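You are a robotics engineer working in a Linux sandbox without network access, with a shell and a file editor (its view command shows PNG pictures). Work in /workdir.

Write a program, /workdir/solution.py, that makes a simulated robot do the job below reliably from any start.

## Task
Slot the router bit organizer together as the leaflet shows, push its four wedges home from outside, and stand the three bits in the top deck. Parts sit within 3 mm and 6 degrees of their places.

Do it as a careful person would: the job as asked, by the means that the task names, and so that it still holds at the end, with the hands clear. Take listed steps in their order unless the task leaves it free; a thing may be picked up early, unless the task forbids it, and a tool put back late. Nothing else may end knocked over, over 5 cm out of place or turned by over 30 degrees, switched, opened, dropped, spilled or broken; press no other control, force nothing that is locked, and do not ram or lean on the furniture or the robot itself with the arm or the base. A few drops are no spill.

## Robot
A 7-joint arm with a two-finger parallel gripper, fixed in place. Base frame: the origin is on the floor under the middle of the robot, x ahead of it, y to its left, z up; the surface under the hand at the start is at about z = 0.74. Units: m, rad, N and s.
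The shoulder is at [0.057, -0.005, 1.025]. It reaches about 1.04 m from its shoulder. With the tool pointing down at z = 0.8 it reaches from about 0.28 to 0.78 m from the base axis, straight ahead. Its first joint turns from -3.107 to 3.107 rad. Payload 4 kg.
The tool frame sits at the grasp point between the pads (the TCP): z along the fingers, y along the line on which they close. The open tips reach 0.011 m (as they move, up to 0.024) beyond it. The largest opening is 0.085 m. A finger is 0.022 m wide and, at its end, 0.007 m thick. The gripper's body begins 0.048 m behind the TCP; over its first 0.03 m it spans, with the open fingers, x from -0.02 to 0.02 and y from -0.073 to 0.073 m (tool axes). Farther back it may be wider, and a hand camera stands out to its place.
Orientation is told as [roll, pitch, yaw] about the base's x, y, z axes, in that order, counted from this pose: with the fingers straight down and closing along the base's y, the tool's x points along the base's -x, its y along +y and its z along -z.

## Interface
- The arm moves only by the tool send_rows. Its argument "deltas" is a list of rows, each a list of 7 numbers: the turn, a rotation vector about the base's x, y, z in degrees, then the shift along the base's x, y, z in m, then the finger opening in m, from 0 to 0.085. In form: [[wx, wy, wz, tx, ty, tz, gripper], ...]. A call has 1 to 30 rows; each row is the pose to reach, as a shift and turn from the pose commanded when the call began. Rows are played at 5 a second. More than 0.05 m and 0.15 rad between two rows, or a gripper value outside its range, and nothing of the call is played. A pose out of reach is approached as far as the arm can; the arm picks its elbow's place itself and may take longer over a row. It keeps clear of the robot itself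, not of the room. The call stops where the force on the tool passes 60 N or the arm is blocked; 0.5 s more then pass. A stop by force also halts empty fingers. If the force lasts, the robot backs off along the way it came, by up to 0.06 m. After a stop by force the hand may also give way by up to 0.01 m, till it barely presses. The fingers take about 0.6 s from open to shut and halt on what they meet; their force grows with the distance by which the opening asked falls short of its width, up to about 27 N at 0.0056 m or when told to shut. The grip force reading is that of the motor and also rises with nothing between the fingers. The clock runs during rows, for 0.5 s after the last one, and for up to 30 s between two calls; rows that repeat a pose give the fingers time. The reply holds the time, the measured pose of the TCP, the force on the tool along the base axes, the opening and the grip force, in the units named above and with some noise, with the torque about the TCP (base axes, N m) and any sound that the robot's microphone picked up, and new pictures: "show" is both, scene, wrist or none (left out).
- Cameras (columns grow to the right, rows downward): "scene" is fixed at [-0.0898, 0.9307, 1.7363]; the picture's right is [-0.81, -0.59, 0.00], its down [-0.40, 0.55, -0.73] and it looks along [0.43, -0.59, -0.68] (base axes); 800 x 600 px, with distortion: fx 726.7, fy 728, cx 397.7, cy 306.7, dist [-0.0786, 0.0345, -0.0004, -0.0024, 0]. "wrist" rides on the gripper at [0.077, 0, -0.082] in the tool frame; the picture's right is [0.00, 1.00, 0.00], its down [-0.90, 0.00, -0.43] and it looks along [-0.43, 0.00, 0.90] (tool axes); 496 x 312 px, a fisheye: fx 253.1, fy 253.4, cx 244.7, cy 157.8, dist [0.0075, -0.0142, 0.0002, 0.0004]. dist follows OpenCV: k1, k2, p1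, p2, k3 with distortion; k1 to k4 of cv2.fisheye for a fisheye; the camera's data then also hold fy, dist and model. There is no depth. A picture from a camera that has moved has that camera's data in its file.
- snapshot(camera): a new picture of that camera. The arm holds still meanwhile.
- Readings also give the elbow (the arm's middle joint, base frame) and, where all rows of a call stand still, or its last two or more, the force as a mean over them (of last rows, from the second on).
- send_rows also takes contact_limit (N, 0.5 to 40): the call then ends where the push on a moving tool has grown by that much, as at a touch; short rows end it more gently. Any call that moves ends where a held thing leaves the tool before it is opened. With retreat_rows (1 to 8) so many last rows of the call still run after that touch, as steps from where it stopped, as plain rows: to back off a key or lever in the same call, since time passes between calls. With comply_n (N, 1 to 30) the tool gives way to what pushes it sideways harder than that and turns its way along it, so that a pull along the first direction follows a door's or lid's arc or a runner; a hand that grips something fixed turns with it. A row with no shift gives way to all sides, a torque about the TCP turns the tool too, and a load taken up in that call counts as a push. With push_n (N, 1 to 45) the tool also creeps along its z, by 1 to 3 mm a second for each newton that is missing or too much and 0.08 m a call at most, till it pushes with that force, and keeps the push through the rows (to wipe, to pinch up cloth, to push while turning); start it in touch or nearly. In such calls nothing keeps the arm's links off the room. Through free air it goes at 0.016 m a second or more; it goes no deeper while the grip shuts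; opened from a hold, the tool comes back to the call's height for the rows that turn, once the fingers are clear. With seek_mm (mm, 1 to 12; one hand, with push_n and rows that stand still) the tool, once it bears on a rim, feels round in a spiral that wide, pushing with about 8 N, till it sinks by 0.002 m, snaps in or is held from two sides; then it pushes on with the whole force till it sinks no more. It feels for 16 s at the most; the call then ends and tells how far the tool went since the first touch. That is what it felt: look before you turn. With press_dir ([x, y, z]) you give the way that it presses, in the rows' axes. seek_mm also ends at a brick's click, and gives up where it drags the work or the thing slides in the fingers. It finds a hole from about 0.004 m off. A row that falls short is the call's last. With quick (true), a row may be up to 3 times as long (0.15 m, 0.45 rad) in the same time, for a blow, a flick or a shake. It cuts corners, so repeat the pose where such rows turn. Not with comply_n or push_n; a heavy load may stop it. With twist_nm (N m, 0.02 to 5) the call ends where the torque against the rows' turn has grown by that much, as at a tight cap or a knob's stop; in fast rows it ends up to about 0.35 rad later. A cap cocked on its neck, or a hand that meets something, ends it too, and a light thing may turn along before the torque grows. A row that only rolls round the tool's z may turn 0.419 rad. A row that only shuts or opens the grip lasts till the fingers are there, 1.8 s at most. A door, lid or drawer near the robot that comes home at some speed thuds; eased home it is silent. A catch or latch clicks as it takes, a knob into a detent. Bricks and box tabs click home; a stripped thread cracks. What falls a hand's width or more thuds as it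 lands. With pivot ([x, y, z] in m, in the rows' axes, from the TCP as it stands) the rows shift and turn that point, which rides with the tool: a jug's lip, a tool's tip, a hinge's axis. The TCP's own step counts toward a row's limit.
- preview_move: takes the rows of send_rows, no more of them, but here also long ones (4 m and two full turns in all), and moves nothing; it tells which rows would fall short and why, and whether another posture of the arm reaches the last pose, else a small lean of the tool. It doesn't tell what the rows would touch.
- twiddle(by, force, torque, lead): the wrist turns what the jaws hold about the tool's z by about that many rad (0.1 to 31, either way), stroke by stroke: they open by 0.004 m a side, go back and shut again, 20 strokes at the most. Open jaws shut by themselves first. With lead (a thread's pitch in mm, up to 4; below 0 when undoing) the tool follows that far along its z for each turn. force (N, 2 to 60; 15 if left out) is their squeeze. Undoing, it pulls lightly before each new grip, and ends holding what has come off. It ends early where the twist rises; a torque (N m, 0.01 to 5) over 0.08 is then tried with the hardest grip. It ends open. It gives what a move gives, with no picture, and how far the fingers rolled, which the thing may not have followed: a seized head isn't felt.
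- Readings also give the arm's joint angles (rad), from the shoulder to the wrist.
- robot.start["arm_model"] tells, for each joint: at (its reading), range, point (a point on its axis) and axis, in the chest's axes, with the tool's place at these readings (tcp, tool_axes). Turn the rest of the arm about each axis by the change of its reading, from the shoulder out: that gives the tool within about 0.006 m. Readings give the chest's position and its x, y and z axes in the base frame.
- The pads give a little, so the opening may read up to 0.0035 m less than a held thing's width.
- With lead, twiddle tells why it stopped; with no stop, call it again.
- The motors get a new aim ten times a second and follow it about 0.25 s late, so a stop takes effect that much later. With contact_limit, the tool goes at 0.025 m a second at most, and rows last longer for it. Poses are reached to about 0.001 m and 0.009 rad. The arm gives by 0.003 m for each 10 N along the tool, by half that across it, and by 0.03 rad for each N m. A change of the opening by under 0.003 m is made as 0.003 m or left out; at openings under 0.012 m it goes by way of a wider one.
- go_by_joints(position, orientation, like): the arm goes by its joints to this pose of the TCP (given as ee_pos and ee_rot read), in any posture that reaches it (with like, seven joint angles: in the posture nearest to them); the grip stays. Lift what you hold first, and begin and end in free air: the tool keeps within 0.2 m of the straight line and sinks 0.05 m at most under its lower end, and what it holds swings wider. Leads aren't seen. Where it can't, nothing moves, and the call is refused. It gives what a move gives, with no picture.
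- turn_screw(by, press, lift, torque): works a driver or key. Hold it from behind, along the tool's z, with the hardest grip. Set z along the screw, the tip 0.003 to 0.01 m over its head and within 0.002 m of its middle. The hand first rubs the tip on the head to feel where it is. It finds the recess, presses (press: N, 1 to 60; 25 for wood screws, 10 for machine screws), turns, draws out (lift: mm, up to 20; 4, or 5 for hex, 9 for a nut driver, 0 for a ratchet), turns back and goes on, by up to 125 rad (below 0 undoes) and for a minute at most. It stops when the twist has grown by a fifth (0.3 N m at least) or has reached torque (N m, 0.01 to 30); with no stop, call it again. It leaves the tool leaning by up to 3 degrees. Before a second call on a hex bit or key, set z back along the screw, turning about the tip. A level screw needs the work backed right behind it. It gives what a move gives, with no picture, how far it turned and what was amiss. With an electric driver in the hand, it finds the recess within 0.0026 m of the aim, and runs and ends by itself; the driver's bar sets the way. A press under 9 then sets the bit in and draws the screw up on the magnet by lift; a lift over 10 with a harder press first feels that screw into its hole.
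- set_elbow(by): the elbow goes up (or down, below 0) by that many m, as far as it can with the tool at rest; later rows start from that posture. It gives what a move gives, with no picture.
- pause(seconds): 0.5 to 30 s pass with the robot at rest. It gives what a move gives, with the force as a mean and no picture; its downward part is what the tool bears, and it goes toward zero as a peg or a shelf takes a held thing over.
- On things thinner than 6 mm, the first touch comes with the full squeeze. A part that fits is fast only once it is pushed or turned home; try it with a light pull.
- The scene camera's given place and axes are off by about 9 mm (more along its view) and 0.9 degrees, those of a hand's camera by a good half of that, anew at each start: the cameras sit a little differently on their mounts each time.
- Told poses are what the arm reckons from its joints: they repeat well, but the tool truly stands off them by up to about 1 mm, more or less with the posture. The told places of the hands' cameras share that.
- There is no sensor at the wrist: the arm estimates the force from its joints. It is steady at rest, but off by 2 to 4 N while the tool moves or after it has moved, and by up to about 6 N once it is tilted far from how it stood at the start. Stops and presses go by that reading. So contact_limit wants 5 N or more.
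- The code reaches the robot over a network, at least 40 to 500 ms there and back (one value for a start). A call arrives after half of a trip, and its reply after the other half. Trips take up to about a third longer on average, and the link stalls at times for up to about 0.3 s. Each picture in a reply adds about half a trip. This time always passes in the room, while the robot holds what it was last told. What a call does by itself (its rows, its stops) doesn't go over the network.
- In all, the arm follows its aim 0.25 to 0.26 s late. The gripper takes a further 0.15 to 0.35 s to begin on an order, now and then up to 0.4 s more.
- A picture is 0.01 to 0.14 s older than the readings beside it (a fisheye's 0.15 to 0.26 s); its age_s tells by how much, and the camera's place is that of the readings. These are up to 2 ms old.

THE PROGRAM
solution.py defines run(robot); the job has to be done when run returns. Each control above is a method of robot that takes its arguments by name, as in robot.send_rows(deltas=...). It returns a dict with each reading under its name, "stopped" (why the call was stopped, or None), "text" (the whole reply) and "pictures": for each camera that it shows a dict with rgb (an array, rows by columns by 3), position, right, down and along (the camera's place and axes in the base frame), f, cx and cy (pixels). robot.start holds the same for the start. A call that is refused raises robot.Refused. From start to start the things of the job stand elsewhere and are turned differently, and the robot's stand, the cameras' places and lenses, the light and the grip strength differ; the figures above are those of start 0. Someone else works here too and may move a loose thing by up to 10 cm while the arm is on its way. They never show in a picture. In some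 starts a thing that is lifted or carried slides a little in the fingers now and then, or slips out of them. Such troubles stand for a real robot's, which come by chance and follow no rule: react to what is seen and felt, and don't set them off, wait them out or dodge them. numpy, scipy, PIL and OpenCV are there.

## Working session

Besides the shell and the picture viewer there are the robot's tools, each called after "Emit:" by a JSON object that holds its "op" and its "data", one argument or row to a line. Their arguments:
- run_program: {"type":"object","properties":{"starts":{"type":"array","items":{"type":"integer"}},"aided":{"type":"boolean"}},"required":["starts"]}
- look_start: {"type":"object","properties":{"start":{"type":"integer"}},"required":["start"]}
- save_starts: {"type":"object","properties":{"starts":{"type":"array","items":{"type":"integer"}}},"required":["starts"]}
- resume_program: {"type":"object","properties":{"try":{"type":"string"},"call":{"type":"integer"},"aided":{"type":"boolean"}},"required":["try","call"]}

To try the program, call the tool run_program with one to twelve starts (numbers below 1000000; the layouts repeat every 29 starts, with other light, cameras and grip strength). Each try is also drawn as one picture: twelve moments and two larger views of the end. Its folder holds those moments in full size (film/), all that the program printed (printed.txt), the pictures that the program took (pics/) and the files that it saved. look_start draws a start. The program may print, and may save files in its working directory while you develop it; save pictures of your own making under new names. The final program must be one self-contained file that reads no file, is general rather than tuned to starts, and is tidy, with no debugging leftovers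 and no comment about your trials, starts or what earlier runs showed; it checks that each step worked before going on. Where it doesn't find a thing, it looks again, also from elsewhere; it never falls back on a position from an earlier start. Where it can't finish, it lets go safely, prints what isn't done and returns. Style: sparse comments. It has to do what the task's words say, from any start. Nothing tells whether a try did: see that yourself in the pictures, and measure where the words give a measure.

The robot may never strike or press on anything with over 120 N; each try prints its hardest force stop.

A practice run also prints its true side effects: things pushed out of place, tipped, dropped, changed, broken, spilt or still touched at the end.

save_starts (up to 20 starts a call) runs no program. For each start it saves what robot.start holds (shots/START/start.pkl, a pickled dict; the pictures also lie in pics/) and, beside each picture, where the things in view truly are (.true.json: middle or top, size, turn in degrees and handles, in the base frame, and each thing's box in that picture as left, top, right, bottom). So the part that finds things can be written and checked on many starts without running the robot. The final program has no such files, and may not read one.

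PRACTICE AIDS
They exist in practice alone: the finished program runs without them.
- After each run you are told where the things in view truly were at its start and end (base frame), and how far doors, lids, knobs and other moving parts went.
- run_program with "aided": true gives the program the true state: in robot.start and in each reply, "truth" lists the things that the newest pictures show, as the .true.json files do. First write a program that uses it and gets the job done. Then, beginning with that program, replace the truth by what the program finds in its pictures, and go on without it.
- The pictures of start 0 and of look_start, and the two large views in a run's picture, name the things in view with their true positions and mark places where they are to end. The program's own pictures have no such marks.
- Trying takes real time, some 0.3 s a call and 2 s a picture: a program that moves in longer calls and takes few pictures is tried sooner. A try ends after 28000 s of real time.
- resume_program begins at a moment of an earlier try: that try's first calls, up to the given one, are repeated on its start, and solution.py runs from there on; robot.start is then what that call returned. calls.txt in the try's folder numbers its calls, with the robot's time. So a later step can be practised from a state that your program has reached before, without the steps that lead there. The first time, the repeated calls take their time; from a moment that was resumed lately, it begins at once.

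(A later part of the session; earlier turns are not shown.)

Emit:
{"op": "run_program", "data": {
  "starts": [1,2,3,4,6,8,13,15,17,20,25,26],
  "aided": true
}}

```text
start 1: the program ran to its end; ended at 44 s after 25 calls; force stops 0; side effects: none; picture: runs/006_start1/film.png
truly, at the start (base frame, m): organizer floor middle [0.328, 0.417, 0.748], turned -46.0 degrees; stepped cheek middle [0.174, 0.591, 0.798], turned -45.0 degrees; stepped cheek middle [0.132, 0.634, 0.798], turned -45.0 degrees; notched rail middle [0.01, 0.719, 0.758], turned -14.0 degrees; drilled deck middle [0.447, 0.107, 0.746], turned -33.0 degrees; locking wedge middle [0.451, 0.474, 0.751], turned 153.0 degrees; locking wedge middle [0.568, 0.23, 0.75], turned -52.0 degrees; drilled deck middle [0.559, 0.147, 0.746], turned -45.0 degrees; locking wedge middle [0.537, 0.351, 0.75], turned 44.0 degrees; locking wedge middle [0.418, 0.298, 0.752], turned 160.0 degrees; red router bit middle [0.632, 0.233, 0.762], turned 59.0 degrees; yellow router bit middle [0.515, 0.296, 0.765], turned -56.0 degrees; blue router bit middle [0.69, 0.135, 0.766], turned 35.0 degrees
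truly, at the end (base frame, m): organizer floor middle [0.328, 0.417, 0.748], turned -46.0 degrees; stepped cheek middle [0.174, 0.591, 0.798], turned -45.0 degrees; stepped cheek middle [0.132, 0.634, 0.798], turned -45.0 degrees; notched rail middle [0.01, 0.719, 0.758], turned -14.0 degrees; drilled deck middle [0.447, 0.107, 0.746], turned -33.0 degrees; locking wedge middle [0.451, 0.474, 0.751], turned 153.0 degrees; locking wedge middle [0.568, 0.23, 0.75], turned -52.0 degrees; drilled deck middle [0.559, 0.147, 0.746], turned -45.0 degrees; locking wedge middle [0.537, 0.351, 0.75], turned 44.0 degrees; locking wedge middle [0.418, 0.298, 0.752], turned 160.0 degrees; red router bit middle [0.632, 0.233, 0.762], turned 59.0 degrees; yellow router bit middle [0.515, 0.296, 0.765], turned -56.0 degrees; blue router bit middle [0.69, 0.135, 0.766], turned 35.0 degrees; leaflet middle [0.626, 0.54, 0.873], turned -38.0 degrees
[ -4.99 107.22]
sweep 3.6 None [-0.2  -0.05 -0.05 -0.    0.01  0.01] [-0.31  0.46 -0.28  1.34 -0.14  1.39  1.69]
sweep 6.5 None [-0.15  0.34  0.27  0.    0.01 -0.01] [-0.04  0.48 -0.4   1.33 -0.08  1.38  1.64]
jump 8.7 None [ 0.59 -0.44  0.37  0.12  0.13 -0.01] [ 0.19  0.44 -0.03  1.34 -0.25  1.41  1.78]
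sweep 11.7 None [-0.52  0.33 -0.35 -0.09 -0.1  -0.08] [ 0.44  0.45 -0.18  1.34 -0.18  1.39  1.72]
sweep 14.6 None [-0.27 -0.04 -0.07 -0.05 -0.1   0.18] [ 0.72  0.46 -0.29  1.34 -0.14  1.39  1.68]
sweep 17.6 None [ 0.22 -0.36 -0.15  0.02  0.01 -0.06] [ 0.98  0.48 -0.43  1.33 -0.07  1.38  1.63]
jump 19.8 None [-0.07 -0.13  0.29  0.1   0.13  0.05] [ 1.22  0.44 -0.03  1.34 -0.25  1.41  1.78]
sweep 22.7 None [ 0.23  0.06  0.17  0.02 -0.27 -0.08] [ 1.49  0.45 -0.15  1.34 -0.19  1.4   1.73]
cal 27.8 None [-0.33  0.49 -0.06  0.07  0.24  0.15] [ 0.83  0.61  0.1   1.51 -0.35  1.12  1.99]
cal 32.5 None [ 0.1  -0.03 -0.2  -0.15 -0.2  -0.23] [ 1.28  0.81  0.59  1.18 -0.38  1.44  0.28]
cal 37.2 None [ 0.1   0.58 -0.04 -0.05 -0.1   0.19] [ 1.84  0.84  1.14  1.54 -0.53  1.19 -1.25]
fine 39.4 None [-0.37 -0.48 -0.48 -0.02 -0.1   0.08] [ 1.84  0.84  1.14  1.53 -0.53  1.19 -1.25]
fine 40.8 None [ 0.64  0.64  0.41  0.21  0.18 -0.14] [ 1.84  0.84  1.14  1.54 -0.52  1.18 -1.24]
fine 42.2 None [-0.09 -0.45  0.42  0.21  0.18 -0.14] [ 1.84  0.84  1.14  1.54 -0.53  1.18 -1.25]
fine 43.6 None [-0.78  0.18 -0.07 -0.18 -0.16  0.24] [ 1.84  0.84  1.14  1.53 -0.53  1.19 -1.25]
real 31.80513572692871

start 2: the program ran to its end; ended at 45 s after 25 calls; force stops 0; side effects: none; picture: runs/006_start2/film.png
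truly, at the start (base frame, m): organizer floor middle [0.46, 0.159, 0.748], turned -94.0 degrees; stepped cheek middle [0.492, 0.345, 0.798], turned -90.0 degrees; stepped cheek middle [0.492, 0.405, 0.798], turned -90.0 degrees; notched rail middle [0.418, 0.517, 0.758], turned 52.0 degrees; drilled deck middle [0.321, -0.304, 0.746], turned -82.0 degrees; locking wedge middle [0.592, -0.02, 0.752], turned 87.0 degrees; locking wedge middle [0.416, -0.056, 0.752], turned 132.0 degrees; drilled deck middle [0.437, -0.247, 0.746], turned -84.0 degrees; locking wedge middle [0.542, -0.005, 0.752], turned 97.0 degrees; locking wedge middle [0.377, 0.004, 0.751], turned 178.0 degrees; red router bit middle [0.554, -0.317, 0.762], turned 12.0 degrees; yellow router bit middle [0.499, -0.054, 0.767], turned -1.0 degrees; blue router bit middle [0.376, -0.108, 0.766], turned -27.0 degrees; leaflet middle [0.744, 0.226, 0.873], turned -93.0 degrees
truly, at the end (base frame, m): organizer floor middle [0.46, 0.159, 0.748], turned -94.0 degrees; stepped cheek middle [0.492, 0.345, 0.798], turned -90.0 degrees; stepped cheek middle [0.492, 0.405, 0.798], turned -90.0 degrees; notched rail middle [0.418, 0.517, 0.758], turned 52.0 degrees; drilled deck middle [0.321, -0.304, 0.746], turned -82.0 degrees; locking wedge middle [0.592, -0.02, 0.752], turned 87.0 degrees; locking wedge middle [0.416, -0.056, 0.752], turned 132.0 degrees; drilled deck middle [0.437, -0.247, 0.746], turned -84.0 degrees; locking wedge middle [0.542, -0.005, 0.752], turned 97.0 degrees; locking wedge middle [0.377, 0.004, 0.751], turned 178.0 degrees; red router bit middle [0.554, -0.317, 0.762], turned 12.0 degrees; yellow router bit middle [0.499, -0.054, 0.767], turned -1.0 degrees; blue router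 bit middle [0.376, -0.108, 0.766], turned -27.0 degrees; leaflet middle [0.744, 0.226, 0.873], turned -93.0 degrees
[-62.9   93.37]
sweep 4.9 None [-0.   -0.29 -0.   -0.11 -0.1  -0.03] [-1.75  0.7  -1.18  1.32  0.4   1.44  1.24]
jump 9.0 None [ 0.43 -0.23  0.11  0.24  0.13 -0.03] [-1.15  0.44 -0.01  1.34 -0.26  1.41  1.78]
sweep 11.9 None [-0.01  0.15 -0.21 -0.17 -0.1  -0.  ] [-0.77  0.45 -0.19  1.34 -0.18  1.39  1.72]
sweep 14.9 None [-0.12  0.07  0.59  0.09 -0.33  0.08] [-0.38  0.47 -0.37  1.33 -0.09  1.38  1.65]
sweep 17.8 None [-0.18 -0.29 -0.46 -0.08  0.3  -0.11] [ 0.02  0.5  -0.54  1.33 -0.02  1.38  1.59]
jump 20.1 None [ 0.59 -0.11  0.26  0.03 -0.1  -0.11] [ 0.32  0.44 -0.04  1.34 -0.24  1.41  1.77]
sweep 23.0 None [-0.52 -0.35  0.17 -0.25  0.18  0.3 ] [ 0.7   0.45 -0.22  1.34 -0.17  1.39  1.71]
sweep 25.9 None [ 0.18  0.19 -0.57  0.37 -0.1   0.1 ] [ 1.11  0.48 -0.38  1.32 -0.09  1.4   1.64]
cal 31.0 None [-0.13 -0.24  0.62 -0.4   0.01 -0.41] [ 0.12  0.48  0.    1.75 -0.3   1.    2.02]
cal 35.4 None [ 0.76  0.31 -0.32  0.11  0.09 -0.01] [ 0.66  0.65  0.48  1.47 -0.28  1.27  0.25]
cal 39.7 None [-0.33  0.47 -0.16  0.3  -0.27 -0.05] [ 1.31  0.67  1.08  1.77 -0.38  1.03 -1.34]
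fine 41.5 None [ 0.61  0.74  0.09 -0.38  0.12  0.34] [ 1.31  0.68  1.08  1.76 -0.38  1.04 -1.35]
fine 42.7 None [-0.23 -0.8  -0.24  0.28  0.18  0.01] [ 1.32  0.68  1.08  1.77 -0.38  1.03 -1.34]
fine 43.9 None [-0.37  0.24 -0.07 -0.14  0.13 -0.1 ] [ 1.31  0.68  1.08  1.76 -0.38  1.04 -1.34]
fine 45.2 None [ 0.81 -0.67  0.25  0.28 -0.27  0.01] [ 1.31  0.67  1.07  1.77 -0.38  1.03 -1.34]
real 34.56872224807739

start 3: the program ran to its end; ended at 38 s after 25 calls; force stops 0; side effects: none; picture: runs/006_start3/film.png
truly, at the start (base frame, m): organizer floor middle [0.506, 0.112, 0.748], turned -166.0 degrees; stepped cheek middle [0.441, 0.295, 0.798], turned -90.0 degrees; stepped cheek middle [0.441, 0.355, 0.798], turned -90.0 degrees; notched rail middle [0.471, 0.509, 0.758], turned 148.0 degrees; drilled deck middle [0.311, -0.181, 0.746], turned 98.0 degrees; locking wedge middle [0.482, -0.162, 0.75], turned -32.0 degrees; locking wedge middle [0.635, -0.276, 0.75], turned 23.0 degrees; drilled deck middle [0.39, -0.25, 0.746], turned -91.0 degrees; locking wedge middle [0.463, -0.101, 0.752], turned 65.0 degrees; locking wedge middle [0.465, -0.336, 0.75], turned -49.0 degrees; red router bit middle [0.416, -0.081, 0.764], turned 27.0 degrees; yellow router bit middle [0.611, -0.02, 0.765], turned -75.0 degrees; blue router bit middle [0.654, -0.316, 0.766], turned -100.0 degrees
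truly, at the end (base frame, m): organizer floor middle [0.506, 0.112, 0.748], turned -166.0 degrees; stepped cheek middle [0.441, 0.295, 0.798], turned -90.0 degrees; stepped cheek middle [0.441, 0.355, 0.798], turned -90.0 degrees; notched rail middle [0.471, 0.509, 0.758], turned 148.0 degrees; drilled deck middle [0.311, -0.181, 0.746], turned 98.0 degrees; locking wedge middle [0.482, -0.162, 0.75], turned -32.0 degrees; locking wedge middle [0.635, -0.276, 0.75], turned 23.0 degrees; drilled deck middle [0.39, -0.25, 0.746], turned -91.0 degrees; locking wedge middle [0.463, -0.101, 0.752], turned 65.0 degrees; locking wedge middle [0.465, -0.336, 0.75], turned -49.0 degrees; red router bit middle [0.416, -0.081, 0.764], turned 27.0 degrees; yellow router bit middle [0.611, -0.02, 0.765], turned -75.0 degrees; blue router bit middle [0.654, -0.316, 0.766], turned -100.0 degrees; leaflet middle [0.786, 0.02, 0.873], turned -96.0 degrees
[-54.9   66.15]
sweep 2.7 None [-0.32  0.13 -0.6   0.23 -0.1  -0.01] [ 0.4   0.57 -0.82  1.32  0.15  1.39  1.45]
jump 5.8 None [ 0.24 -0.11  0.37  0.15  0.18 -0.12] [ 0.87  0.44  0.01  1.34 -0.27  1.41  1.8 ]
sweep 8.3 None [ 0.02  0.3  -0.51 -0.24 -0.1  -0.15] [ 0.59  0.44  0.16  1.35 -0.33  1.42  1.84]
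sweep 10.7 None [-0.61  0.43  0.66  0.26  0.07  0.09] [ 0.3   0.45  0.29  1.35 -0.38  1.45  1.89]
sweep 13.2 None [-0.33 -0.87 -0.29 -0.13  0.13  0.06] [ 0.01  0.45  0.43  1.36 -0.44  1.46  1.94]
jump 15.3 None [ 0.08  0.2  -0.29 -0.12  0.13  0.01] [-0.27  0.44 -0.02  1.34 -0.26  1.41  1.78]
sweep 17.7 None [-0.22 -0.32  0.35  0.26 -0.1  -0.13] [-0.56  0.44  0.1   1.35 -0.3   1.42  1.82]
sweep 20.0 None [-0.21 -0.47  0.05  0.01  0.13  0.39] [-0.86  0.44  0.23  1.35 -0.36  1.44  1.86]
cal 24.3 None [ 0.06  0.08 -0.05  0.06 -0.1  -0.21] [-0.1   0.55 -0.14  1.63 -0.21  1.04  1.9 ]
cal 28.6 None [ 0.39  0.04  0.46 -0.24 -0.14 -0.09] [ 0.44  0.7   0.36  1.34 -0.21  1.31  0.18]
cal 32.8 None [ 0.51  0.28 -0.35  0.35  0.12 -0.23] [ 1.06  0.67  0.92  1.67 -0.29  1.04 -1.43]
fine 34.3 None [ 0.23 -0.72 -0.32 -0.54 -0.05  0.1 ] [ 1.04  0.68  0.92  1.65 -0.3   1.07 -1.43]
fine 35.5 None [-0.64  0.79  0.69  0.1   0.07  0.27] [ 1.07  0.68  0.94  1.67 -0.31  1.05 -1.42]
fine 36.6 None [ 0.14 -0.64 -0.45  0.27  0.07 -0.17] [ 1.06  0.68  0.93  1.66 -0.3   1.05 -1.42]
fine 37.8 None [-0.08  0.04 -0.3  -0.07 -0.39  0.27] [ 1.06  0.68  0.93  1.66 -0.31  1.06 -1.42]
real 29.922564268112183

start 4: the program ran to its end; ended at 27 s after 23 calls; force stops 0; side effects: none; picture: runs/006_start4/film.png
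truly, at the start (base frame, m): organizer floor middle [0.252, 0.462, 0.748], turned -96.0 degrees; stepped cheek middle [0.139, 0.627, 0.798], turned -45.0 degrees; stepped cheek middle [0.097, 0.669, 0.798], turned -45.0 degrees; notched rail middle [0.005, 0.767, 0.758], turned -28.0 degrees; drilled deck middle [0.419, 0.129, 0.746], turned -49.0 degrees; locking wedge middle [0.277, 0.237, 0.75], turned -44.0 degrees; locking wedge middle [0.41, 0.28, 0.75], turned -81.0 degrees; drilled deck middle [0.507, 0.16, 0.746], turned -47.0 degrees; locking wedge middle [0.468, 0.394, 0.752], turned 23.0 degrees; locking wedge middle [0.492, 0.323, 0.75], turned 162.0 degrees; red router bit middle [0.614, 0.244, 0.762], turned 63.0 degrees; yellow router bit middle [0.608, 0.452, 0.765], turned 176.0 degrees; blue router bit middle [0.317, 0.279, 0.766], turned 173.0 degrees
truly, at the end (base frame, m): organizer floor middle [0.252, 0.462, 0.748], turned -96.0 degrees; stepped cheek middle [0.139, 0.627, 0.798], turned -45.0 degrees; stepped cheek middle [0.097, 0.669, 0.798], turned -45.0 degrees; notched rail middle [0.005, 0.767, 0.758], turned -28.0 degrees; drilled deck middle [0.419, 0.129, 0.746], turned -49.0 degrees; locking wedge middle [0.277, 0.237, 0.75], turned -44.0 degrees; locking wedge middle [0.41, 0.28, 0.75], turned -81.0 degrees; drilled deck middle [0.507, 0.16, 0.746], turned -47.0 degrees; locking wedge middle [0.468, 0.394, 0.752], turned 23.0 degrees; locking wedge middle [0.492, 0.323, 0.75], turned 162.0 degrees; red router bit middle [0.614, 0.244, 0.762], turned 63.0 degrees; yellow router bit middle [0.608, 0.452, 0.765], turned 176.0 degrees; blue router bit middle [0.317, 0.279, 0.766], turned 173.0 degrees; leaflet middle [0.426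, 0.733, 0.873], turned -45.0 degrees
[ -0.37 108.34]
sweep 1.6 None [-0.22 -0.48 -0.16 -0.16  0.01 -0.05] [ 1.45  0.45 -0.25  1.34 -0.15  1.38  1.7 ]
sweep 3.6 None [-0.26  0.38 -0.17  0.19  0.01  0.15] [ 1.2   0.45 -0.12  1.33 -0.21  1.4   1.74]
sweep 5.5 None [ 0.29 -0.77  0.49 -0.02  0.13  0.06] [ 0.94  0.44  0.    1.35 -0.26  1.41  1.79]
sweep 7.5 None [ 0.1   0.57 -0.18  0.    0.01 -0.02] [ 0.67  0.44  0.09  1.35 -0.3   1.42  1.82]
sweep 9.4 None [ 0.17 -0.1  -0.06 -0.01  0.01 -0.38] [ 0.42  0.44  0.22  1.35 -0.35  1.43  1.87]
sweep 11.4 None [ 0.13  0.02  0.45 -0.14 -0.1   0.31] [ 0.17  0.45  0.35  1.36 -0.4   1.44  1.9 ]
cal 15.1 None [ 0.14  0.02 -0.34  0.13 -0.22 -0.05] [ 0.93  0.62 -0.03  1.49 -0.26  1.11  1.92]
cal 18.9 None [-0.59 -0.21 -0.18 -0.02  0.2  -0.09] [ 1.4   0.8   0.47  1.17 -0.31  1.41  0.22]
cal 22.6 None [ 0.43  0.01  0.67 -0.01  0.01  0.04] [ 1.96  0.8   1.02  1.52 -0.43  1.16 -1.33]
fine 23.8 None [ 0.52 -0.02  0.69 -0.12  0.01  0.04] [ 1.96  0.8   1.02  1.52 -0.43  1.16 -1.33]
fine 24.8 None [-0.56 -0.49 -1.05 -0.12  0.01  0.04] [ 1.96  0.8   1.02  1.51 -0.43  1.16 -1.33]
fine 25.8 None [-0.46  0.21  0.12 -0.12  0.01  0.04] [ 1.97  0.8   1.02  1.52 -0.43  1.16 -1.33]
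fine 26.8 None [ 0.39  0.05  0.45  0.36 -0.22  0.15] [ 1.97  0.79  1.02  1.52 -0.44  1.15 -1.32]
real 30.18496298789978

start 6: the program ran to its end; ended at 32 s after 24 calls; force stops 0; side effects: none; picture: runs/006_start6/film.png
truly, at the start (base frame, m): organizer floor middle [0.289, 0.418, 0.748], turned 173.0 degrees; stepped cheek middle [0.174, 0.521, 0.798], turned -45.0 degrees; stepped cheek middle [0.132, 0.563, 0.798], turned -45.0 degrees; notched rail middle [0.061, 0.681, 0.758], turned -103.0 degrees; drilled deck middle [0.382, 0.096, 0.746], turned -50.0 degrees; locking wedge middle [0.399, 0.23, 0.752], turned 6.0 degrees; locking wedge middle [0.425, 0.287, 0.752], turned -13.0 degrees; drilled deck middle [0.682, 0.015, 0.746], turned -25.0 degrees; locking wedge middle [0.727, 0.286, 0.75], turned 131.0 degrees; locking wedge middle [0.467, 0.18, 0.75], turned 86.0 degrees; red router bit middle [0.762, 0.345, 0.762], turned 144.0 degrees; yellow router bit middle [0.556, 0.253, 0.765], turned 73.0 degrees; blue router bit middle [0.578, 0.339, 0.766], turned -130.0 degrees
truly, at the end (base frame, m): organizer floor middle [0.289, 0.418, 0.748], turned 173.0 degrees; stepped cheek middle [0.174, 0.521, 0.798], turned -45.0 degrees; stepped cheek middle [0.132, 0.563, 0.798], turned -45.0 degrees; notched rail middle [0.061, 0.681, 0.758], turned -103.0 degrees; drilled deck middle [0.382, 0.096, 0.746], turned -50.0 degrees; locking wedge middle [0.399, 0.23, 0.752], turned 6.0 degrees; locking wedge middle [0.425, 0.287, 0.752], turned -13.0 degrees; drilled deck middle [0.682, 0.015, 0.746], turned -25.0 degrees; locking wedge middle [0.727, 0.286, 0.75], turned 131.0 degrees; locking wedge middle [0.467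, 0.18, 0.75], turned 86.0 degrees; red router bit middle [0.762, 0.345, 0.762], turned 144.0 degrees; yellow router bit middle [0.556, 0.253, 0.765], turned 73.0 degrees; blue router bit middle [0.578, 0.339, 0.766], turned -130.0 degrees; leaflet middle [0.459, 0.625, 0.873], turned -40.0 degrees
[-16.03 110.58]
sweep 1.6 None [-0.21  0.01 -0.06  0.18 -0.1   0.18] [ 1.58  0.45 -0.1   1.34 -0.22  1.4   1.75]
sweep 3.9 None [ 0.02 -0.55 -0.41 -0.07 -0.1  -0.15] [ 1.27  0.44  0.04  1.35 -0.28  1.41  1.8 ]
sweep 6.2 None [-0.16  0.35  0.37  0.1   0.3   0.07] [ 0.97  0.44  0.19  1.35 -0.34  1.43  1.86]
sweep 8.5 None [ 0.22 -0.07  0.06 -0.13  0.18  0.07] [ 0.67  0.45  0.33  1.35 -0.4   1.45  1.9 ]
sweep 10.8 None [ 0.16 -0.58  0.04  0.02 -0.33 -0.09] [ 0.38  0.46  0.5   1.36 -0.46  1.47  1.96]
jump 13.0 None [-0.41  0.4  -0.32 -0.09  0.18 -0.09] [ 0.05  0.44 -0.02  1.34 -0.26  1.41  1.78]
sweep 15.3 None [-0.21 -0.87  0.15 -0.11 -0.27 -0.03] [-0.26  0.43  0.1   1.35 -0.3   1.41  1.82]
cal 19.4 None [0.18 0.9  0.39 0.23 0.13 0.21] [ 0.64  0.6  -0.3   1.56 -0.1   1.05  1.79]
cal 23.4 None [-0.3   0.27 -0.23 -0.06 -0.08 -0.34] [ 1.18  0.73  0.21  1.27 -0.13  1.34  0.11]
cal 27.3 None [-0.04 -0.02 -0.29 -0.02 -0.1   0.08] [ 1.77  0.65  0.76  1.6  -0.2   1.06 -1.52]
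fine 28.6 None [-0.04 -0.02 -0.29 -0.02 -0.1   0.08] [ 1.76  0.65  0.75  1.6  -0.2   1.06 -1.52]
fine 29.6 None [-0.03 -0.08  0.85  0.23  0.3   0.19] [ 1.77  0.65  0.76  1.6  -0.19  1.05 -1.53]
fine 30.7 None [ 0.42 -0.04 -0.27 -0.02 -0.1   0.08] [ 1.76  0.65  0.75  1.6  -0.2   1.06 -1.52]
fine 31.7 None [ 0.44  0.05 -0.16 -0.02 -0.1   0.08] [ 1.76  0.65  0.75  1.6  -0.2   1.06 -1.52]
real 32.45246624946594

start 8: the program ran to its end; ended at 29 s after 24 calls; force stops 0; side effects: none; picture: runs/006_start8/film.png
truly, at the start (base frame, m): organizer floor middle [0.31, 0.457, 0.748], turned 46.0 degrees; stepped cheek middle [0.139, 0.627, 0.798], turned -45.0 degrees; stepped cheek middle [0.097, 0.669, 0.798], turned -45.0 degrees; notched rail middle [0.157, 0.53, 0.759], turned -145.0 degrees; drilled deck middle [0.339, 0.184, 0.746], turned 136.0 degrees; locking wedge middle [0.421, 0.391, 0.752], turned -145.0 degrees; locking wedge middle [0.456, 0.353, 0.751], turned -33.0 degrees; drilled deck middle [0.538, 0.156, 0.746], turned 54.0 degrees; locking wedge middle [0.417, 0.321, 0.751], turned -81.0 degrees; locking wedge middle [0.651, 0.163, 0.75], turned 66.0 degrees; red router bit middle [0.787, 0.256, 0.762], turned -84.0 degrees; yellow router bit middle [0.494, 0.278, 0.765], turned 70.0 degrees; blue router bit middle [0.537, 0.318, 0.766], turned -33.0 degrees; leaflet middle [0.52, 0.665, 0.873], turned -62.0 degrees
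truly, at the end (base frame, m): organizer floor middle [0.31, 0.457, 0.748], turned 46.0 degrees; stepped cheek middle [0.139, 0.627, 0.798], turned -45.0 degrees; stepped cheek middle [0.097, 0.669, 0.798], turned -45.0 degrees; notched rail middle [0.157, 0.53, 0.759], turned -145.0 degrees; drilled deck middle [0.339, 0.184, 0.746], turned 136.0 degrees; locking wedge middle [0.421, 0.391, 0.752], turned -145.0 degrees; locking wedge middle [0.456, 0.353, 0.751], turned -33.0 degrees; drilled deck middle [0.538, 0.156, 0.746], turned 54.0 degrees; locking wedge middle [0.417, 0.321, 0.751], turned -81.0 degrees; locking wedge middle [0.651, 0.163, 0.75], turned 66.0 degrees; red router bit middle [0.787, 0.256, 0.762], turned -84.0 degrees; yellow router bit middle [0.494, 0.278, 0.765], turned 70.0 degrees; blue router bit middle [0.537, 0.318, 0.766], turned -33.0 degrees; leaflet middle [0.52, 0.665, 0.873], turned -62.0 degrees
[ -8.02 101.92]
sweep 2.2 None [ 0.64  0.01  0.07 -0.01  0.01  0.05] [ 1.4   0.45 -0.15  1.34 -0.2   1.4   1.73]
sweep 4.1 None [-0.54 -0.53 -0.04  0.1  -0.1   0.07] [ 1.13  0.44 -0.03  1.34 -0.25  1.41  1.77]
sweep 6.0 None [ 0.    0.1  -0.41  0.11  0.18 -0.41] [ 0.87  0.44  0.09  1.34 -0.3   1.42  1.83]
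sweep 7.9 None [ 0.03  0.04 -0.1  -0.2  -0.22  0.1 ] [ 0.6   0.44  0.18  1.35 -0.34  1.42  1.85]
sweep 9.8 None [ 0.2   0.33  0.16 -0.03  0.07  0.11] [ 0.34  0.45  0.31  1.35 -0.39  1.44  1.9 ]
sweep 11.7 None [-0.04 -0.11  0.4  -0.02  0.13  0.07] [ 0.08  0.45  0.43  1.36 -0.44  1.46  1.94]
jump 13.6 None [-0.06 -0.2   0.09  0.12  0.01 -0.04] [-0.17  0.44  0.02  1.34 -0.27  1.41  1.8 ]
cal 17.4 None [ 0.07 -0.01  0.67 -0.04  0.07  0.13] [ 0.66  0.69 -0.34  1.41 -0.05  1.11  1.74]
cal 21.0 None [-0.2   0.28 -0.96 -0.01  0.03 -0.08] [ 1.15  0.83  0.18  1.05 -0.12  1.44  0.08]
cal 24.7 None [ 0.15 -0.28  0.69  0.03 -0.1  -0.11] [ 1.69  0.74  0.73  1.43 -0.23  1.13 -1.5 ]
fine 25.8 None [ 0.41 -0.28 -0.27  0.04 -0.1  -0.16] [ 1.69  0.74  0.73  1.43 -0.23  1.14 -1.5 ]
fine 27.0 None [-0.23  0.4   0.49 -0.22 -0.1   0.39] [ 1.69  0.74  0.73  1.43 -0.23  1.14 -1.51]
fine 27.9 None [-0.48 -0.65 -0.82 -0.07  0.41 -0.16] [ 1.7   0.74  0.73  1.42 -0.22  1.14 -1.51]
fine 28.9 None [ 0.75  0.54  0.65 -0.1  -0.1  -0.05] [ 1.69  0.73  0.73  1.44 -0.23  1.13 -1.5 ]
real 31.825295209884644

start 13: the program ran to its end; ended at 39 s after 25 calls; force stops 0; side effects: none; picture: runs/006_start13/film.png
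truly, at the start (base frame, m): organizer floor middle [0.496, 0.107, 0.748], turned 9.0 degrees; stepped cheek middle [0.441, 0.295, 0.798], turned -90.0 degrees; stepped cheek middle [0.441, 0.355, 0.798], turned -90.0 degrees; notched rail middle [0.544, 0.54, 0.758], turned -162.0 degrees; drilled deck middle [0.31, -0.101, 0.746], turned -77.0 degrees; locking wedge middle [0.477, -0.04, 0.752], turned -76.0 degrees; locking wedge middle [0.664, -0.289, 0.75], turned 111.0 degrees; drilled deck middle [0.365, -0.4, 0.746], turned 28.0 degrees; locking wedge middle [0.67, -0.338, 0.75], turned 177.0 degrees; locking wedge middle [0.549, -0.114, 0.751], turned 38.0 degrees; red router bit middle [0.322, -0.289, 0.762], turned 111.0 degrees; yellow router bit middle [0.51, -0.24, 0.765], turned -152.0 degrees; blue router bit middle [0.564, -0.064, 0.766], turned 54.0 degrees
truly, at the end (base frame, m): organizer floor middle [0.496, 0.107, 0.748], turned 9.0 degrees; stepped cheek middle [0.441, 0.295, 0.798], turned -90.0 degrees; stepped cheek middle [0.441, 0.355, 0.798], turned -90.0 degrees; notched rail middle [0.544, 0.54, 0.758], turned -162.0 degrees; drilled deck middle [0.31, -0.101, 0.746], turned -77.0 degrees; locking wedge middle [0.477, -0.04, 0.752], turned -76.0 degrees; drilled deck middle [0.365, -0.4, 0.746], turned 28.0 degrees; locking wedge middle [0.67, -0.338, 0.75], turned 177.0 degrees; locking wedge middle [0.549, -0.114, 0.751], turned 38.0 degrees; red router bit middle [0.322, -0.289, 0.762], turned 111.0 degrees; yellow router bit middle [0.51, -0.24, 0.765], turned -152.0 degrees; blue router bit middle [0.564, -0.064, 0.766], turned 54.0 degrees; leaflet middle [0.759, 0.03, 0.873], turned -87.0 degrees
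[-66.73  69.36]
sweep 2.3 None [ 0.57 -0.72  0.15 -0.02 -0.22  0.06] [-0.48  0.48  0.66  1.36 -0.03  1.38 -1.53]
jump 5.0 None [ 0.05  0.46 -0.09 -0.19  0.13  0.06] [-0.88  0.44  0.    1.34  0.26  1.41 -1.78]
sweep 7.7 None [ 0.21 -0.59  0.57  0.28 -0.1   0.01] [-0.56  0.45 -0.16  1.34  0.33  1.42 -1.84]
sweep 10.4 None [-0.43  0.11 -0.43  0.08  0.13 -0.1 ] [-0.22  0.46 -0.31  1.34  0.39  1.44 -1.89]
sweep 13.2 None [-0.13 -0.11 -0.45 -0.24 -0.1  -0.15] [ 0.13  0.48 -0.45  1.32  0.45  1.47 -1.94]
jump 15.4 None [ 0.19  0.08 -0.26 -0.27 -0.22 -0.04] [ 0.4   0.44  0.    1.34  0.26  1.41 -1.78]
sweep 18.2 None [-0.31 -0.26  0.02  0.12  0.18  0.18] [ 0.74  0.45 -0.14  1.34  0.33  1.42 -1.84]
sweep 20.9 None [-0.22  0.7   0.56  0.09  0.07  0.07] [ 1.08  0.46 -0.28  1.34  0.38  1.44 -1.89]
cal 25.0 None [ 0.6  -0.43 -0.22  0.02 -0.1  -0.09] [ 0.5   0.52  0.02  1.68  0.28  1.03 -1.97]
cal 29.4 None [-0.04 -0.64 -0.28 -0.11 -0.03  0.  ] [-0.01  0.72 -0.46  1.37  0.29  1.3  -0.23]
cal 33.7 None [ 0.15 -0.02 -0.13  0.    0.01 -0.01] [-0.62  0.77 -1.05  1.65  0.44  1.07  1.32]
fine 35.5 None [-0.2   0.27  0.91  0.    0.01 -0.01] [-0.62  0.77 -1.05  1.65  0.45  1.07  1.32]
fine 36.7 None [ 0.4  -0.09 -0.58  0.    0.01 -0.01] [-0.62  0.77 -1.05  1.65  0.44  1.07  1.32]
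fine 37.9 None [-0.15 -0.04  0.61  0.    0.01 -0.01] [-0.62  0.77 -1.05  1.66  0.44  1.07  1.32]
fine 39.2 None [ 0.16 -0.04 -0.54  0.    0.01 -0.01] [-0.62  0.77 -1.05  1.65  0.44  1.07  1.32]
real 36.04615306854248

start 15: the program ran to its end; ended at 40 s after 25 calls; force stops 0; side effects: none; picture: runs/006_start15/film.png
truly, at the start (base frame, m): organizer floor middle [0.365, 0.411, 0.748], turned 164.0 degrees; stepped cheek middle [0.21, 0.485, 0.798], turned -45.0 degrees; stepped cheek middle [0.167, 0.528, 0.798], turned -45.0 degrees; notched rail middle [0.064, 0.691, 0.758], turned -136.0 degrees; drilled deck middle [0.483, 0.016, 0.746], turned -51.0 degrees; locking wedge middle [0.79, 0.064, 0.75], turned 179.0 degrees; locking wedge middle [0.571, 0.318, 0.75], turned -5.0 degrees; drilled deck middle [0.622, 0.114, 0.746], turned -62.0 degrees; locking wedge middle [0.249, 0.246, 0.75], turned 76.0 degrees; locking wedge middle [0.313, 0.222, 0.751], turned 20.0 degrees; red router bit middle [0.768, 0.24, 0.762], turned -71.0 degrees; yellow router bit middle [0.483, 0.237, 0.767], turned 180.0 degrees; blue router bit middle [0.546, 0.159, 0.751], turned 127.0 degrees; leaflet middle [0.625, 0.535, 0.873], turned -37.0 degrees
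truly, at the end (base frame, m): organizer floor middle [0.365, 0.411, 0.748], turned 164.0 degrees; stepped cheek middle [0.21, 0.485, 0.798], turned -45.0 degrees; stepped cheek middle [0.167, 0.528, 0.798], turned -45.0 degrees; notched rail middle [0.064, 0.691, 0.758], turned -136.0 degrees; drilled deck middle [0.483, 0.016, 0.746], turned -51.0 degrees; locking wedge middle [0.79, 0.064, 0.75], turned 179.0 degrees; locking wedge middle [0.571, 0.318, 0.75], turned -5.0 degrees; drilled deck middle [0.622, 0.114, 0.746], turned -62.0 degrees; locking wedge middle [0.249, 0.246, 0.75], turned 76.0 degrees; locking wedge middle [0.313, 0.222, 0.751], turned 20.0 degrees; red router bit middle [0.768, 0.24, 0.762], turned -71.0 degrees; yellow router bit middle [0.483, 0.237, 0.767], turned 180.0 degrees; blue router bit middle [0.546, 0.159, 0.751], turned 127.0 degrees; leaflet middle [0.625, 0.535, 0.873], turned -37.0 degrees
[-19.25 106.98]
sweep 3.9 None [-0.63 -0.5  -0.58 -0.    0.07  0.01] [-0.13  0.45  0.41  1.35 -0.43  1.46  1.93]
jump 6.0 None [ 0.   -0.06  0.21 -0.    0.01  0.01] [-0.39  0.44 -0.01  1.34 -0.26  1.41  1.78]
sweep 8.6 None [-0.19 -0.27 -0.05  0.17  0.01 -0.01] [-0.1   0.45 -0.17  1.34 -0.19  1.4   1.73]
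sweep 11.2 None [ 0.33 -0.44 -0.22 -0.18 -0.16 -0.2 ] [ 0.2   0.46 -0.32  1.34 -0.12  1.38  1.67]
sweep 13.9 None [ 0.07  0.17  0.02 -0.07  0.07  0.28] [ 0.53  0.48 -0.43  1.33 -0.07  1.38  1.62]
jump 16.2 None [ 0.31  0.02  0.6   0.04  0.07 -0.16] [ 0.81  0.44  0.02  1.34 -0.27  1.41  1.8 ]
sweep 18.8 None [ 0.4  -0.06 -0.62 -0.14 -0.22  0.09] [ 1.11  0.44 -0.13  1.34 -0.2   1.4   1.74]
sweep 21.4 None [-0.37 -0.73  0.    0.05  0.18  0.02] [ 1.41  0.46 -0.26  1.34 -0.15  1.39  1.7 ]
cal 25.8 None [ 0.24  0.7  -0.21  0.13  0.01 -0.08] [ 0.71  0.64  0.    1.44 -0.28  1.13  1.93]
cal 30.0 None [-0.81 -0.52  0.47  0.12 -0.08  0.04] [ 1.16  0.83  0.5   1.11 -0.34  1.45  0.23]
cal 34.3 None [ 0.3  -0.34  0.42 -0.26 -0.1   0.12] [ 1.7   0.83  1.04  1.47 -0.46  1.19 -1.31]
fine 36.0 None [ 0.34 -0.48  0.33 -0.26 -0.1   0.12] [ 1.7   0.83  1.04  1.47 -0.46  1.19 -1.31]
fine 37.2 None [-0.11  0.28 -0.62  0.3   0.18 -0.27] [ 1.71  0.82  1.04  1.48 -0.46  1.18 -1.31]
fine 38.3 None [-0.35  0.06  0.15  0.11  0.18  0.23] [ 1.71  0.83  1.04  1.48 -0.46  1.18 -1.32]
fine 39.5 None [ 0.4  -0.48  0.14 -0.26 -0.1   0.12] [ 1.7   0.83  1.04  1.47 -0.46  1.19 -1.31]
real 30.529132843017578

start 17: the program ran to its end; ended at 31 s after 23 calls; force stops 0; side effects: none; picture: runs/006_start17/film.png
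truly, at the start (base frame, m): organizer floor middle [0.343, 0.507, 0.748], turned -47.0 degrees; stepped cheek middle [0.21, 0.627, 0.798], turned -45.0 degrees; stepped cheek middle [0.167, 0.669, 0.798], turned -45.0 degrees; notched rail middle [0.002, 0.722, 0.758], turned -72.0 degrees; drilled deck middle [0.535, 0.105, 0.746], turned -50.0 degrees; locking wedge middle [0.431, 0.576, 0.75], turned -37.0 degrees; locking wedge middle [0.42, 0.36, 0.752], turned 104.0 degrees; drilled deck middle [0.551, 0.208, 0.746], turned -43.0 degrees; locking wedge middle [0.566, 0.292, 0.75], turned 6.0 degrees; locking wedge middle [0.767, 0.421, 0.75], turned 134.0 degrees; red router bit middle [0.761, 0.176, 0.762], turned 27.0 degrees; yellow router bit middle [0.808, 0.364, 0.765], turned 38.0 degrees; blue router bit middle [0.677, 0.277, 0.766], turned 65.0 degrees
truly, at the end (base frame, m): organizer floor middle [0.343, 0.507, 0.748], turned -47.0 degrees; stepped cheek middle [0.21, 0.627, 0.798], turned -45.0 degrees; stepped cheek middle [0.167, 0.669, 0.798], turned -45.0 degrees; notched rail middle [0.002, 0.722, 0.758], turned -72.0 degrees; drilled deck middle [0.535, 0.105, 0.746], turned -50.0 degrees; locking wedge middle [0.431, 0.576, 0.75], turned -37.0 degrees; locking wedge middle [0.42, 0.36, 0.752], turned 104.0 degrees; drilled deck middle [0.551, 0.208, 0.746], turned -43.0 degrees; locking wedge middle [0.566, 0.292, 0.75], turned 6.0 degrees; locking wedge middle [0.767, 0.421, 0.75], turned 134.0 degrees; red router bit middle [0.761, 0.176, 0.762], turned 27.0 degrees; yellow router bit middle [0.808, 0.364, 0.765], turned 38.0 degrees; blue router bit middle [0.677, 0.277, 0.766], turned 65.0 degrees; leaflet middle [0.579, 0.684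, 0.873], turned -40.0 degrees
[ -5.24 106.29]
sweep 2.4 None [ 0.01 -0.33  0.11  0.04 -0.22  0.29] [ 1.43  0.45 -0.22  1.34 -0.16  1.39  1.7 ]
sweep 4.6 None [ 0.03 -0.2  -0.2   0.    0.24 -0.44] [ 1.17  0.45 -0.09  1.34 -0.23  1.4   1.77]
sweep 6.8 None [ 0.29  0.25 -0.13 -0.11 -0.16  0.2 ] [ 0.91  0.44  0.04  1.35 -0.28  1.41  1.8 ]
sweep 9.1 None [-0.04  0.18 -0.01  0.15  0.18 -0.14] [ 0.62  0.44  0.13  1.34 -0.32  1.43  1.84]
sweep 11.2 None [-0.32 -0.24  0.22  0.07  0.01  0.17] [ 0.37  0.44  0.27  1.35 -0.37  1.44  1.88]
sweep 13.5 None [ 0.23  0.   -0.15  0.13  0.01 -0.07] [ 0.1   0.45  0.39  1.35 -0.42  1.46  1.92]
cal 17.8 None [ 0.09  0.02  0.06 -0.38  0.01 -0.06] [ 0.89  0.78  0.06  1.16 -0.31  1.26  1.89]
cal 21.8 None [ 0.18  0.24  0.39 -0.01  0.09 -0.05] [ 1.2   1.03  0.5   0.68 -0.39  1.67  0.17]
cal 25.8 None [-0.37  0.31 -0.27 -0.04  0.01  0.14] [ 1.69  0.94  0.99  1.18 -0.5   1.32 -1.35]
fine 27.2 None [ 0.65 -0.36 -0.21 -0.01  0.01  0.03] [ 1.69  0.94  0.99  1.18 -0.5   1.32 -1.35]
fine 28.3 None [-0.83  0.19  0.74 -0.01  0.01  0.03] [ 1.69  0.94  0.99  1.18 -0.5   1.32 -1.35]
fine 29.5 None [ 0.46 -1.02 -0.47 -0.01  0.01  0.03] [ 1.69  0.94  0.99  1.17 -0.5   1.33 -1.35]
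fine 30.6 None [-0.5   0.72 -0.21 -0.01  0.01  0.03] [ 1.69  0.94  0.99  1.18 -0.5   1.32 -1.35]
real 31.240695238113403

start 20: the program ran to its end; ended at 36 s after 25 calls; force stops 0; side effects: none; picture: runs/006_start20/film.png
truly, at the start (base frame, m): organizer floor middle [0.33, 0.5, 0.748], turned 136.0 degrees; stepped cheek middle [0.174, 0.591, 0.798], turned -45.0 degrees; stepped cheek middle [0.132, 0.634, 0.798], turned -45.0 degrees; notched rail middle [0.072, 0.797, 0.758], turned -92.0 degrees; drilled deck middle [0.433, 0.122, 0.746], turned -43.0 degrees; locking wedge middle [0.67, 0.372, 0.75], turned 94.0 degrees; locking wedge middle [0.237, 0.299, 0.75], turned -28.0 degrees; drilled deck middle [0.51, 0.27, 0.747], turned 166.0 degrees; locking wedge middle [0.721, 0.318, 0.75], turned -87.0 degrees; locking wedge middle [0.61, 0.076, 0.75], turned 18.0 degrees; red router bit middle [0.706, 0.468, 0.762], turned -162.0 degrees; yellow router bit middle [0.657, 0.207, 0.765], turned 114.0 degrees; blue router bit middle [0.558, 0.125, 0.766], turned 49.0 degrees
truly, at the end (base frame, m): organizer floor middle [0.33, 0.5, 0.748], turned 136.0 degrees; stepped cheek middle [0.174, 0.591, 0.798], turned -45.0 degrees; stepped cheek middle [0.132, 0.634, 0.798], turned -45.0 degrees; notched rail middle [0.072, 0.797, 0.758], turned -92.0 degrees; drilled deck middle [0.433, 0.122, 0.746], turned -43.0 degrees; locking wedge middle [0.67, 0.372, 0.75], turned 94.0 degrees; locking wedge middle [0.237, 0.299, 0.75], turned -28.0 degrees; drilled deck middle [0.51, 0.27, 0.747], turned 166.0 degrees; locking wedge middle [0.721, 0.318, 0.75], turned -87.0 degrees; locking wedge middle [0.61, 0.076, 0.75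], turned 18.0 degrees; red router bit middle [0.706, 0.468, 0.762], turned -162.0 degrees; yellow router bit middle [0.657, 0.207, 0.765], turned 114.0 degrees; blue router bit middle [0.558, 0.125, 0.766], turned 49.0 degrees; leaflet middle [0.534, 0.666, 0.873], turned -39.0 degrees
[ -7.01 110.68]
sweep 3.5 None [-0.38  0.4   0.11 -0.11  0.07 -0.01] [-0.35  0.46 -0.29  1.34 -0.14  1.38  1.68]
sweep 5.7 None [ 0.19 -0.52  0.15 -0.1  -0.27  0.36] [-0.06  0.47 -0.42  1.33 -0.07  1.38  1.62]
jump 7.6 None [-0.2  -0.1  -0.67  0.03 -0.22 -0.13] [ 0.15  0.44 -0.06  1.34 -0.23  1.41  1.77]
sweep 9.8 None [0.1  0.2  0.13 0.08 0.01 0.13] [ 0.45  0.45 -0.18  1.34 -0.18  1.4   1.72]
sweep 12.1 None [ 0.13  0.05  0.76 -0.4   0.13  0.02] [ 0.73  0.46 -0.29  1.34 -0.14  1.38  1.68]
sweep 14.3 None [-0.23 -0.32  0.15  0.27  0.18 -0.16] [ 1.01  0.48 -0.44  1.33 -0.07  1.39  1.63]
jump 16.2 None [ 0.75 -0.53 -0.11  0.27  0.18 -0.16] [ 1.25  0.45 -0.04  1.34 -0.25  1.41  1.78]
sweep 18.5 None [-0.56 -0.14  0.47 -0.29 -0.1   0.22] [ 1.53  0.45 -0.18  1.34 -0.18  1.39  1.72]
cal 22.7 None [-0.15  0.98 -0.42  0.09 -0.27  0.1 ] [ 0.91  0.76  0.06  1.21 -0.31  1.25  1.89]
cal 26.7 None [-0.12 -0.95  0.04 -0.14  0.09 -0.16] [ 1.25  0.99  0.52  0.78 -0.4   1.62  0.19]
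cal 30.8 None [ 0.76  0.77  0.13  0.32  0.18 -0.14] [ 1.74  0.92  1.02  1.24 -0.5   1.29 -1.33]
fine 32.2 None [ 0.48 -0.57  0.16 -0.44 -0.1   0.14] [ 1.73  0.93  1.01  1.22 -0.51  1.31 -1.33]
fine 33.4 None [-0.63  0.05 -0.14  0.16  0.18  0.25] [ 1.74  0.92  1.02  1.24 -0.5   1.3  -1.34]
fine 34.5 None [ 0.57 -0.48 -0.02  0.18 -0.33 -0.25] [ 1.73  0.92  1.01  1.24 -0.51  1.3  -1.32]
fine 35.6 None [-0.54  0.62  0.3  -0.21  0.3   0.14] [ 1.74  0.93  1.02  1.23 -0.5   1.31 -1.34]
real 33.416484117507935

start 25: the program ran to its end; ended at 32 s after 25 calls; force stops 0; side effects: none; picture: runs/006_start25/film.png
truly, at the start (base frame, m): organizer floor middle [0.285, 0.467, 0.748], turned 48.0 degrees; stepped cheek middle [0.139, 0.627, 0.798], turned -45.0 degrees; stepped cheek middle [0.097, 0.669, 0.798], turned -45.0 degrees; notched rail middle [-0.004, 0.705, 0.758], turned -165.0 degrees; drilled deck middle [0.471, 0.081, 0.746], turned -67.0 degrees; locking wedge middle [0.454, 0.477, 0.751], turned -156.0 degrees; locking wedge middle [0.412, 0.349, 0.752], turned -161.0 degrees; drilled deck middle [0.511, 0.206, 0.746], turned -48.0 degrees; locking wedge middle [0.276, 0.257, 0.75], turned -160.0 degrees; locking wedge middle [0.511, 0.444, 0.75], turned -124.0 degrees; red router bit middle [0.637, 0.431, 0.762], turned 159.0 degrees; yellow router bit middle [0.686, 0.238, 0.765], turned -172.0 degrees; blue router bit middle [0.507, 0.291, 0.766], turned 125.0 degrees
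truly, at the end (base frame, m): organizer floor middle [0.285, 0.467, 0.748], turned 48.0 degrees; stepped cheek middle [0.139, 0.627, 0.798], turned -45.0 degrees; stepped cheek middle [0.097, 0.669, 0.798], turned -45.0 degrees; notched rail middle [-0.004, 0.705, 0.758], turned -165.0 degrees; drilled deck middle [0.471, 0.081, 0.746], turned -67.0 degrees; locking wedge middle [0.454, 0.477, 0.751], turned -156.0 degrees; locking wedge middle [0.412, 0.349, 0.752], turned -161.0 degrees; drilled deck middle [0.511, 0.206, 0.746], turned -48.0 degrees; locking wedge middle [0.276, 0.257, 0.75], turned -160.0 degrees; locking wedge middle [0.511, 0.444, 0.75], turned -124.0 degrees; red router bit middle [0.637, 0.431, 0.762], turned 159.0 degrees; yellow router bit middle [0.686, 0.238, 0.765], turned -172.0 degrees; blue router bit middle [0.507, 0.291, 0.766], turned 125.0 degrees; leaflet middle [0.586, 0.633, 0.873], turned -44.0 degrees
[ -8.83 108.07]
sweep 3.6 None [-0.08  0.38  0.08 -0.03 -0.22  0.12] [-0.65  0.56 -0.79  1.32  0.13  1.38  1.46]
jump 6.3 None [-0.04  0.18  0.3  -0.18  0.07  0.23] [-0.21  0.44 -0.02  1.35 -0.26  1.4   1.78]
sweep 8.2 None [ 0.6  -0.5  -0.46  0.03 -0.27 -0.1 ] [ 0.06  0.45 -0.17  1.34 -0.18  1.4   1.72]
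sweep 10.1 None [-0.18  0.31  0.37  0.17  0.18 -0.21] [ 0.32  0.47 -0.31  1.33 -0.13  1.39  1.68]
sweep 12.0 None [ 0.16 -0.14 -0.58  0.08  0.01  0.12] [ 0.63  0.48 -0.41  1.33 -0.08  1.39  1.63]
jump 13.8 None [ 0.13 -0.41 -0.17  0.08  0.13  0.12] [ 0.89  0.44  0.02  1.34 -0.27  1.41  1.79]
sweep 15.7 None [ 0.11  0.37  0.24  0.17 -0.22 -0.2 ] [ 1.17  0.45 -0.11  1.34 -0.21  1.4   1.75]
sweep 17.6 None [-0.09 -0.16  0.6  -0.27  0.18 -0.04] [ 1.44  0.45 -0.25  1.34 -0.16  1.38  1.7 ]
cal 20.6 None [-0.48 -0.12 -0.82  0.21 -0.27  0.06] [ 0.88  0.66 -0.04  1.42 -0.25  1.14  1.89]
cal 24.2 None [ 0.29 -0.36  0.17 -0.27  0.2   0.07] [ 1.33  0.85  0.46  1.08 -0.31  1.46  0.2 ]
cal 27.9 None [ 0.12  0.29 -0.14  0.15  0.18 -0.13] [ 1.87  0.82  1.    1.45 -0.43  1.18 -1.34]
fine 29.0 None [ 0.14 -0.83 -0.14 -0.05 -0.22  0.2 ] [ 1.86  0.82  1.    1.44 -0.44  1.19 -1.34]
fine 30.0 None [ 0.3   0.21 -0.09 -0.05 -0.22  0.2 ] [ 1.87  0.82  1.    1.45 -0.44  1.19 -1.34]
fine 30.9 None [-0.72  0.33  0.05  0.25  0.3  -0.3 ] [ 1.87  0.82  1.    1.45 -0.43  1.18 -1.34]
fine 31.9 None [ 0.53 -0.28  0.28 -0.04 -0.22  0.14] [ 1.86  0.82  1.    1.45 -0.44  1.19 -1.34]
real 34.02272081375122

start 26: the program ran to its end; ended at 32 s after 23 calls; force stops 0; side effects: none; picture: runs/006_start26/film.png
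truly, at the start (base frame, m): organizer floor middle [0.35, 0.491, 0.748], turned -45.0 degrees; stepped cheek middle [0.174, 0.662, 0.798], turned -45.0 degrees; stepped cheek middle [0.132, 0.705, 0.798], turned -45.0 degrees; notched rail middle [0.153, 0.456, 0.758], turned 127.0 degrees; drilled deck middle [0.503, 0.105, 0.746], turned 128.0 degrees; locking wedge middle [0.473, 0.533, 0.751], turned -152.0 degrees; locking wedge middle [0.541, 0.41, 0.75], turned 114.0 degrees; drilled deck middle [0.591, 0.249, 0.746], turned 48.0 degrees; locking wedge middle [0.261, 0.368, 0.75], turned 56.0 degrees; locking wedge middle [0.747, 0.252, 0.75], turned 99.0 degrees; red router bit middle [0.3, 0.332, 0.762], turned 162.0 degrees; yellow router bit middle [0.584, 0.348, 0.765], turned -170.0 degrees; blue router bit middle [0.707, 0.194, 0.766], turned 131.0 degrees
truly, at the end (base frame, m): organizer floor middle [0.35, 0.491, 0.748], turned -45.0 degrees; stepped cheek middle [0.174, 0.662, 0.798], turned -45.0 degrees; stepped cheek middle [0.132, 0.705, 0.798], turned -45.0 degrees; notched rail middle [0.153, 0.456, 0.758], turned 127.0 degrees; drilled deck middle [0.503, 0.105, 0.746], turned 128.0 degrees; locking wedge middle [0.473, 0.533, 0.751], turned -152.0 degrees; locking wedge middle [0.541, 0.41, 0.75], turned 114.0 degrees; drilled deck middle [0.591, 0.249, 0.746], turned 48.0 degrees; locking wedge middle [0.261, 0.368, 0.75], turned 56.0 degrees; locking wedge middle [0.747, 0.252, 0.75], turned 99.0 degrees; red router bit middle [0.3, 0.332, 0.762], turned 162.0 degrees; yellow router bit middle [0.584, 0.348, 0.765], turned -170.0 degrees; blue router bit middle [0.707, 0.194, 0.766], turned 131.0 degrees; leaflet middle [0.479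, 0.764, 0.873], turned -55.0 degrees
[ -2.31 105.56]
sweep 3.5 None [-0.31 -0.1  -0.08  0.19  0.01 -0.06] [ 0.11  0.45  0.31  1.35 -0.39  1.45  1.9 ]
sweep 5.8 None [ 0.55  0.43  0.35 -0.19  0.01  0.08] [ 0.37  0.44  0.2   1.35 -0.34  1.42  1.85]
sweep 8.1 None [-0.04 -0.15 -0.43 -0.07  0.01 -0.17] [ 0.6   0.44  0.05  1.35 -0.28  1.41  1.81]
sweep 10.3 None [-0.1  -0.48 -0.03 -0.01 -0.1   0.03] [ 0.86  0.44 -0.07  1.34 -0.23  1.4   1.76]
sweep 12.7 None [-0.07  0.31  0.09  0.01  0.01  0.17] [ 1.12  0.45 -0.17  1.34 -0.19  1.4   1.72]
sweep 14.9 None [ 0.39  0.07  0.21  0.13 -0.05  0.14] [ 1.38  0.46 -0.28  1.33 -0.14  1.39  1.68]
cal 19.0 None [-0.73 -0.2   0.25  0.07  0.13 -0.25] [ 0.8   0.77 -0.06  1.2  -0.23  1.24  1.84]
cal 23.1 None [ 0.6  -0.45  0.12 -0.15 -0.2  -0.19] [ 1.16  0.99  0.38  0.74 -0.29  1.62  0.14]
cal 27.2 None [ 0.75  0.12 -0.49 -0.06  0.3   0.23] [ 1.65  0.89  0.9   1.22 -0.4   1.28 -1.41]
fine 28.8 None [-0.83  0.13  0.02  0.08 -0.22  0.12] [ 1.65  0.89  0.89  1.23 -0.41  1.27 -1.4 ]
fine 29.9 None [ 0.12 -0.48  0.48  0.08 -0.22  0.12] [ 1.65  0.89  0.89  1.22 -0.41  1.27 -1.4 ]
fine 31.0 None [ 0.4  -0.48 -0.58 -0.28  0.07 -0.44] [ 1.65  0.89  0.89  1.21 -0.4   1.28 -1.4 ]
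fine 32.2 None [-0.26  1.16  0.27  0.22  0.3   0.22] [ 1.66  0.89  0.9   1.23 -0.4   1.26 -1.41]
real 33.23975110054016
```

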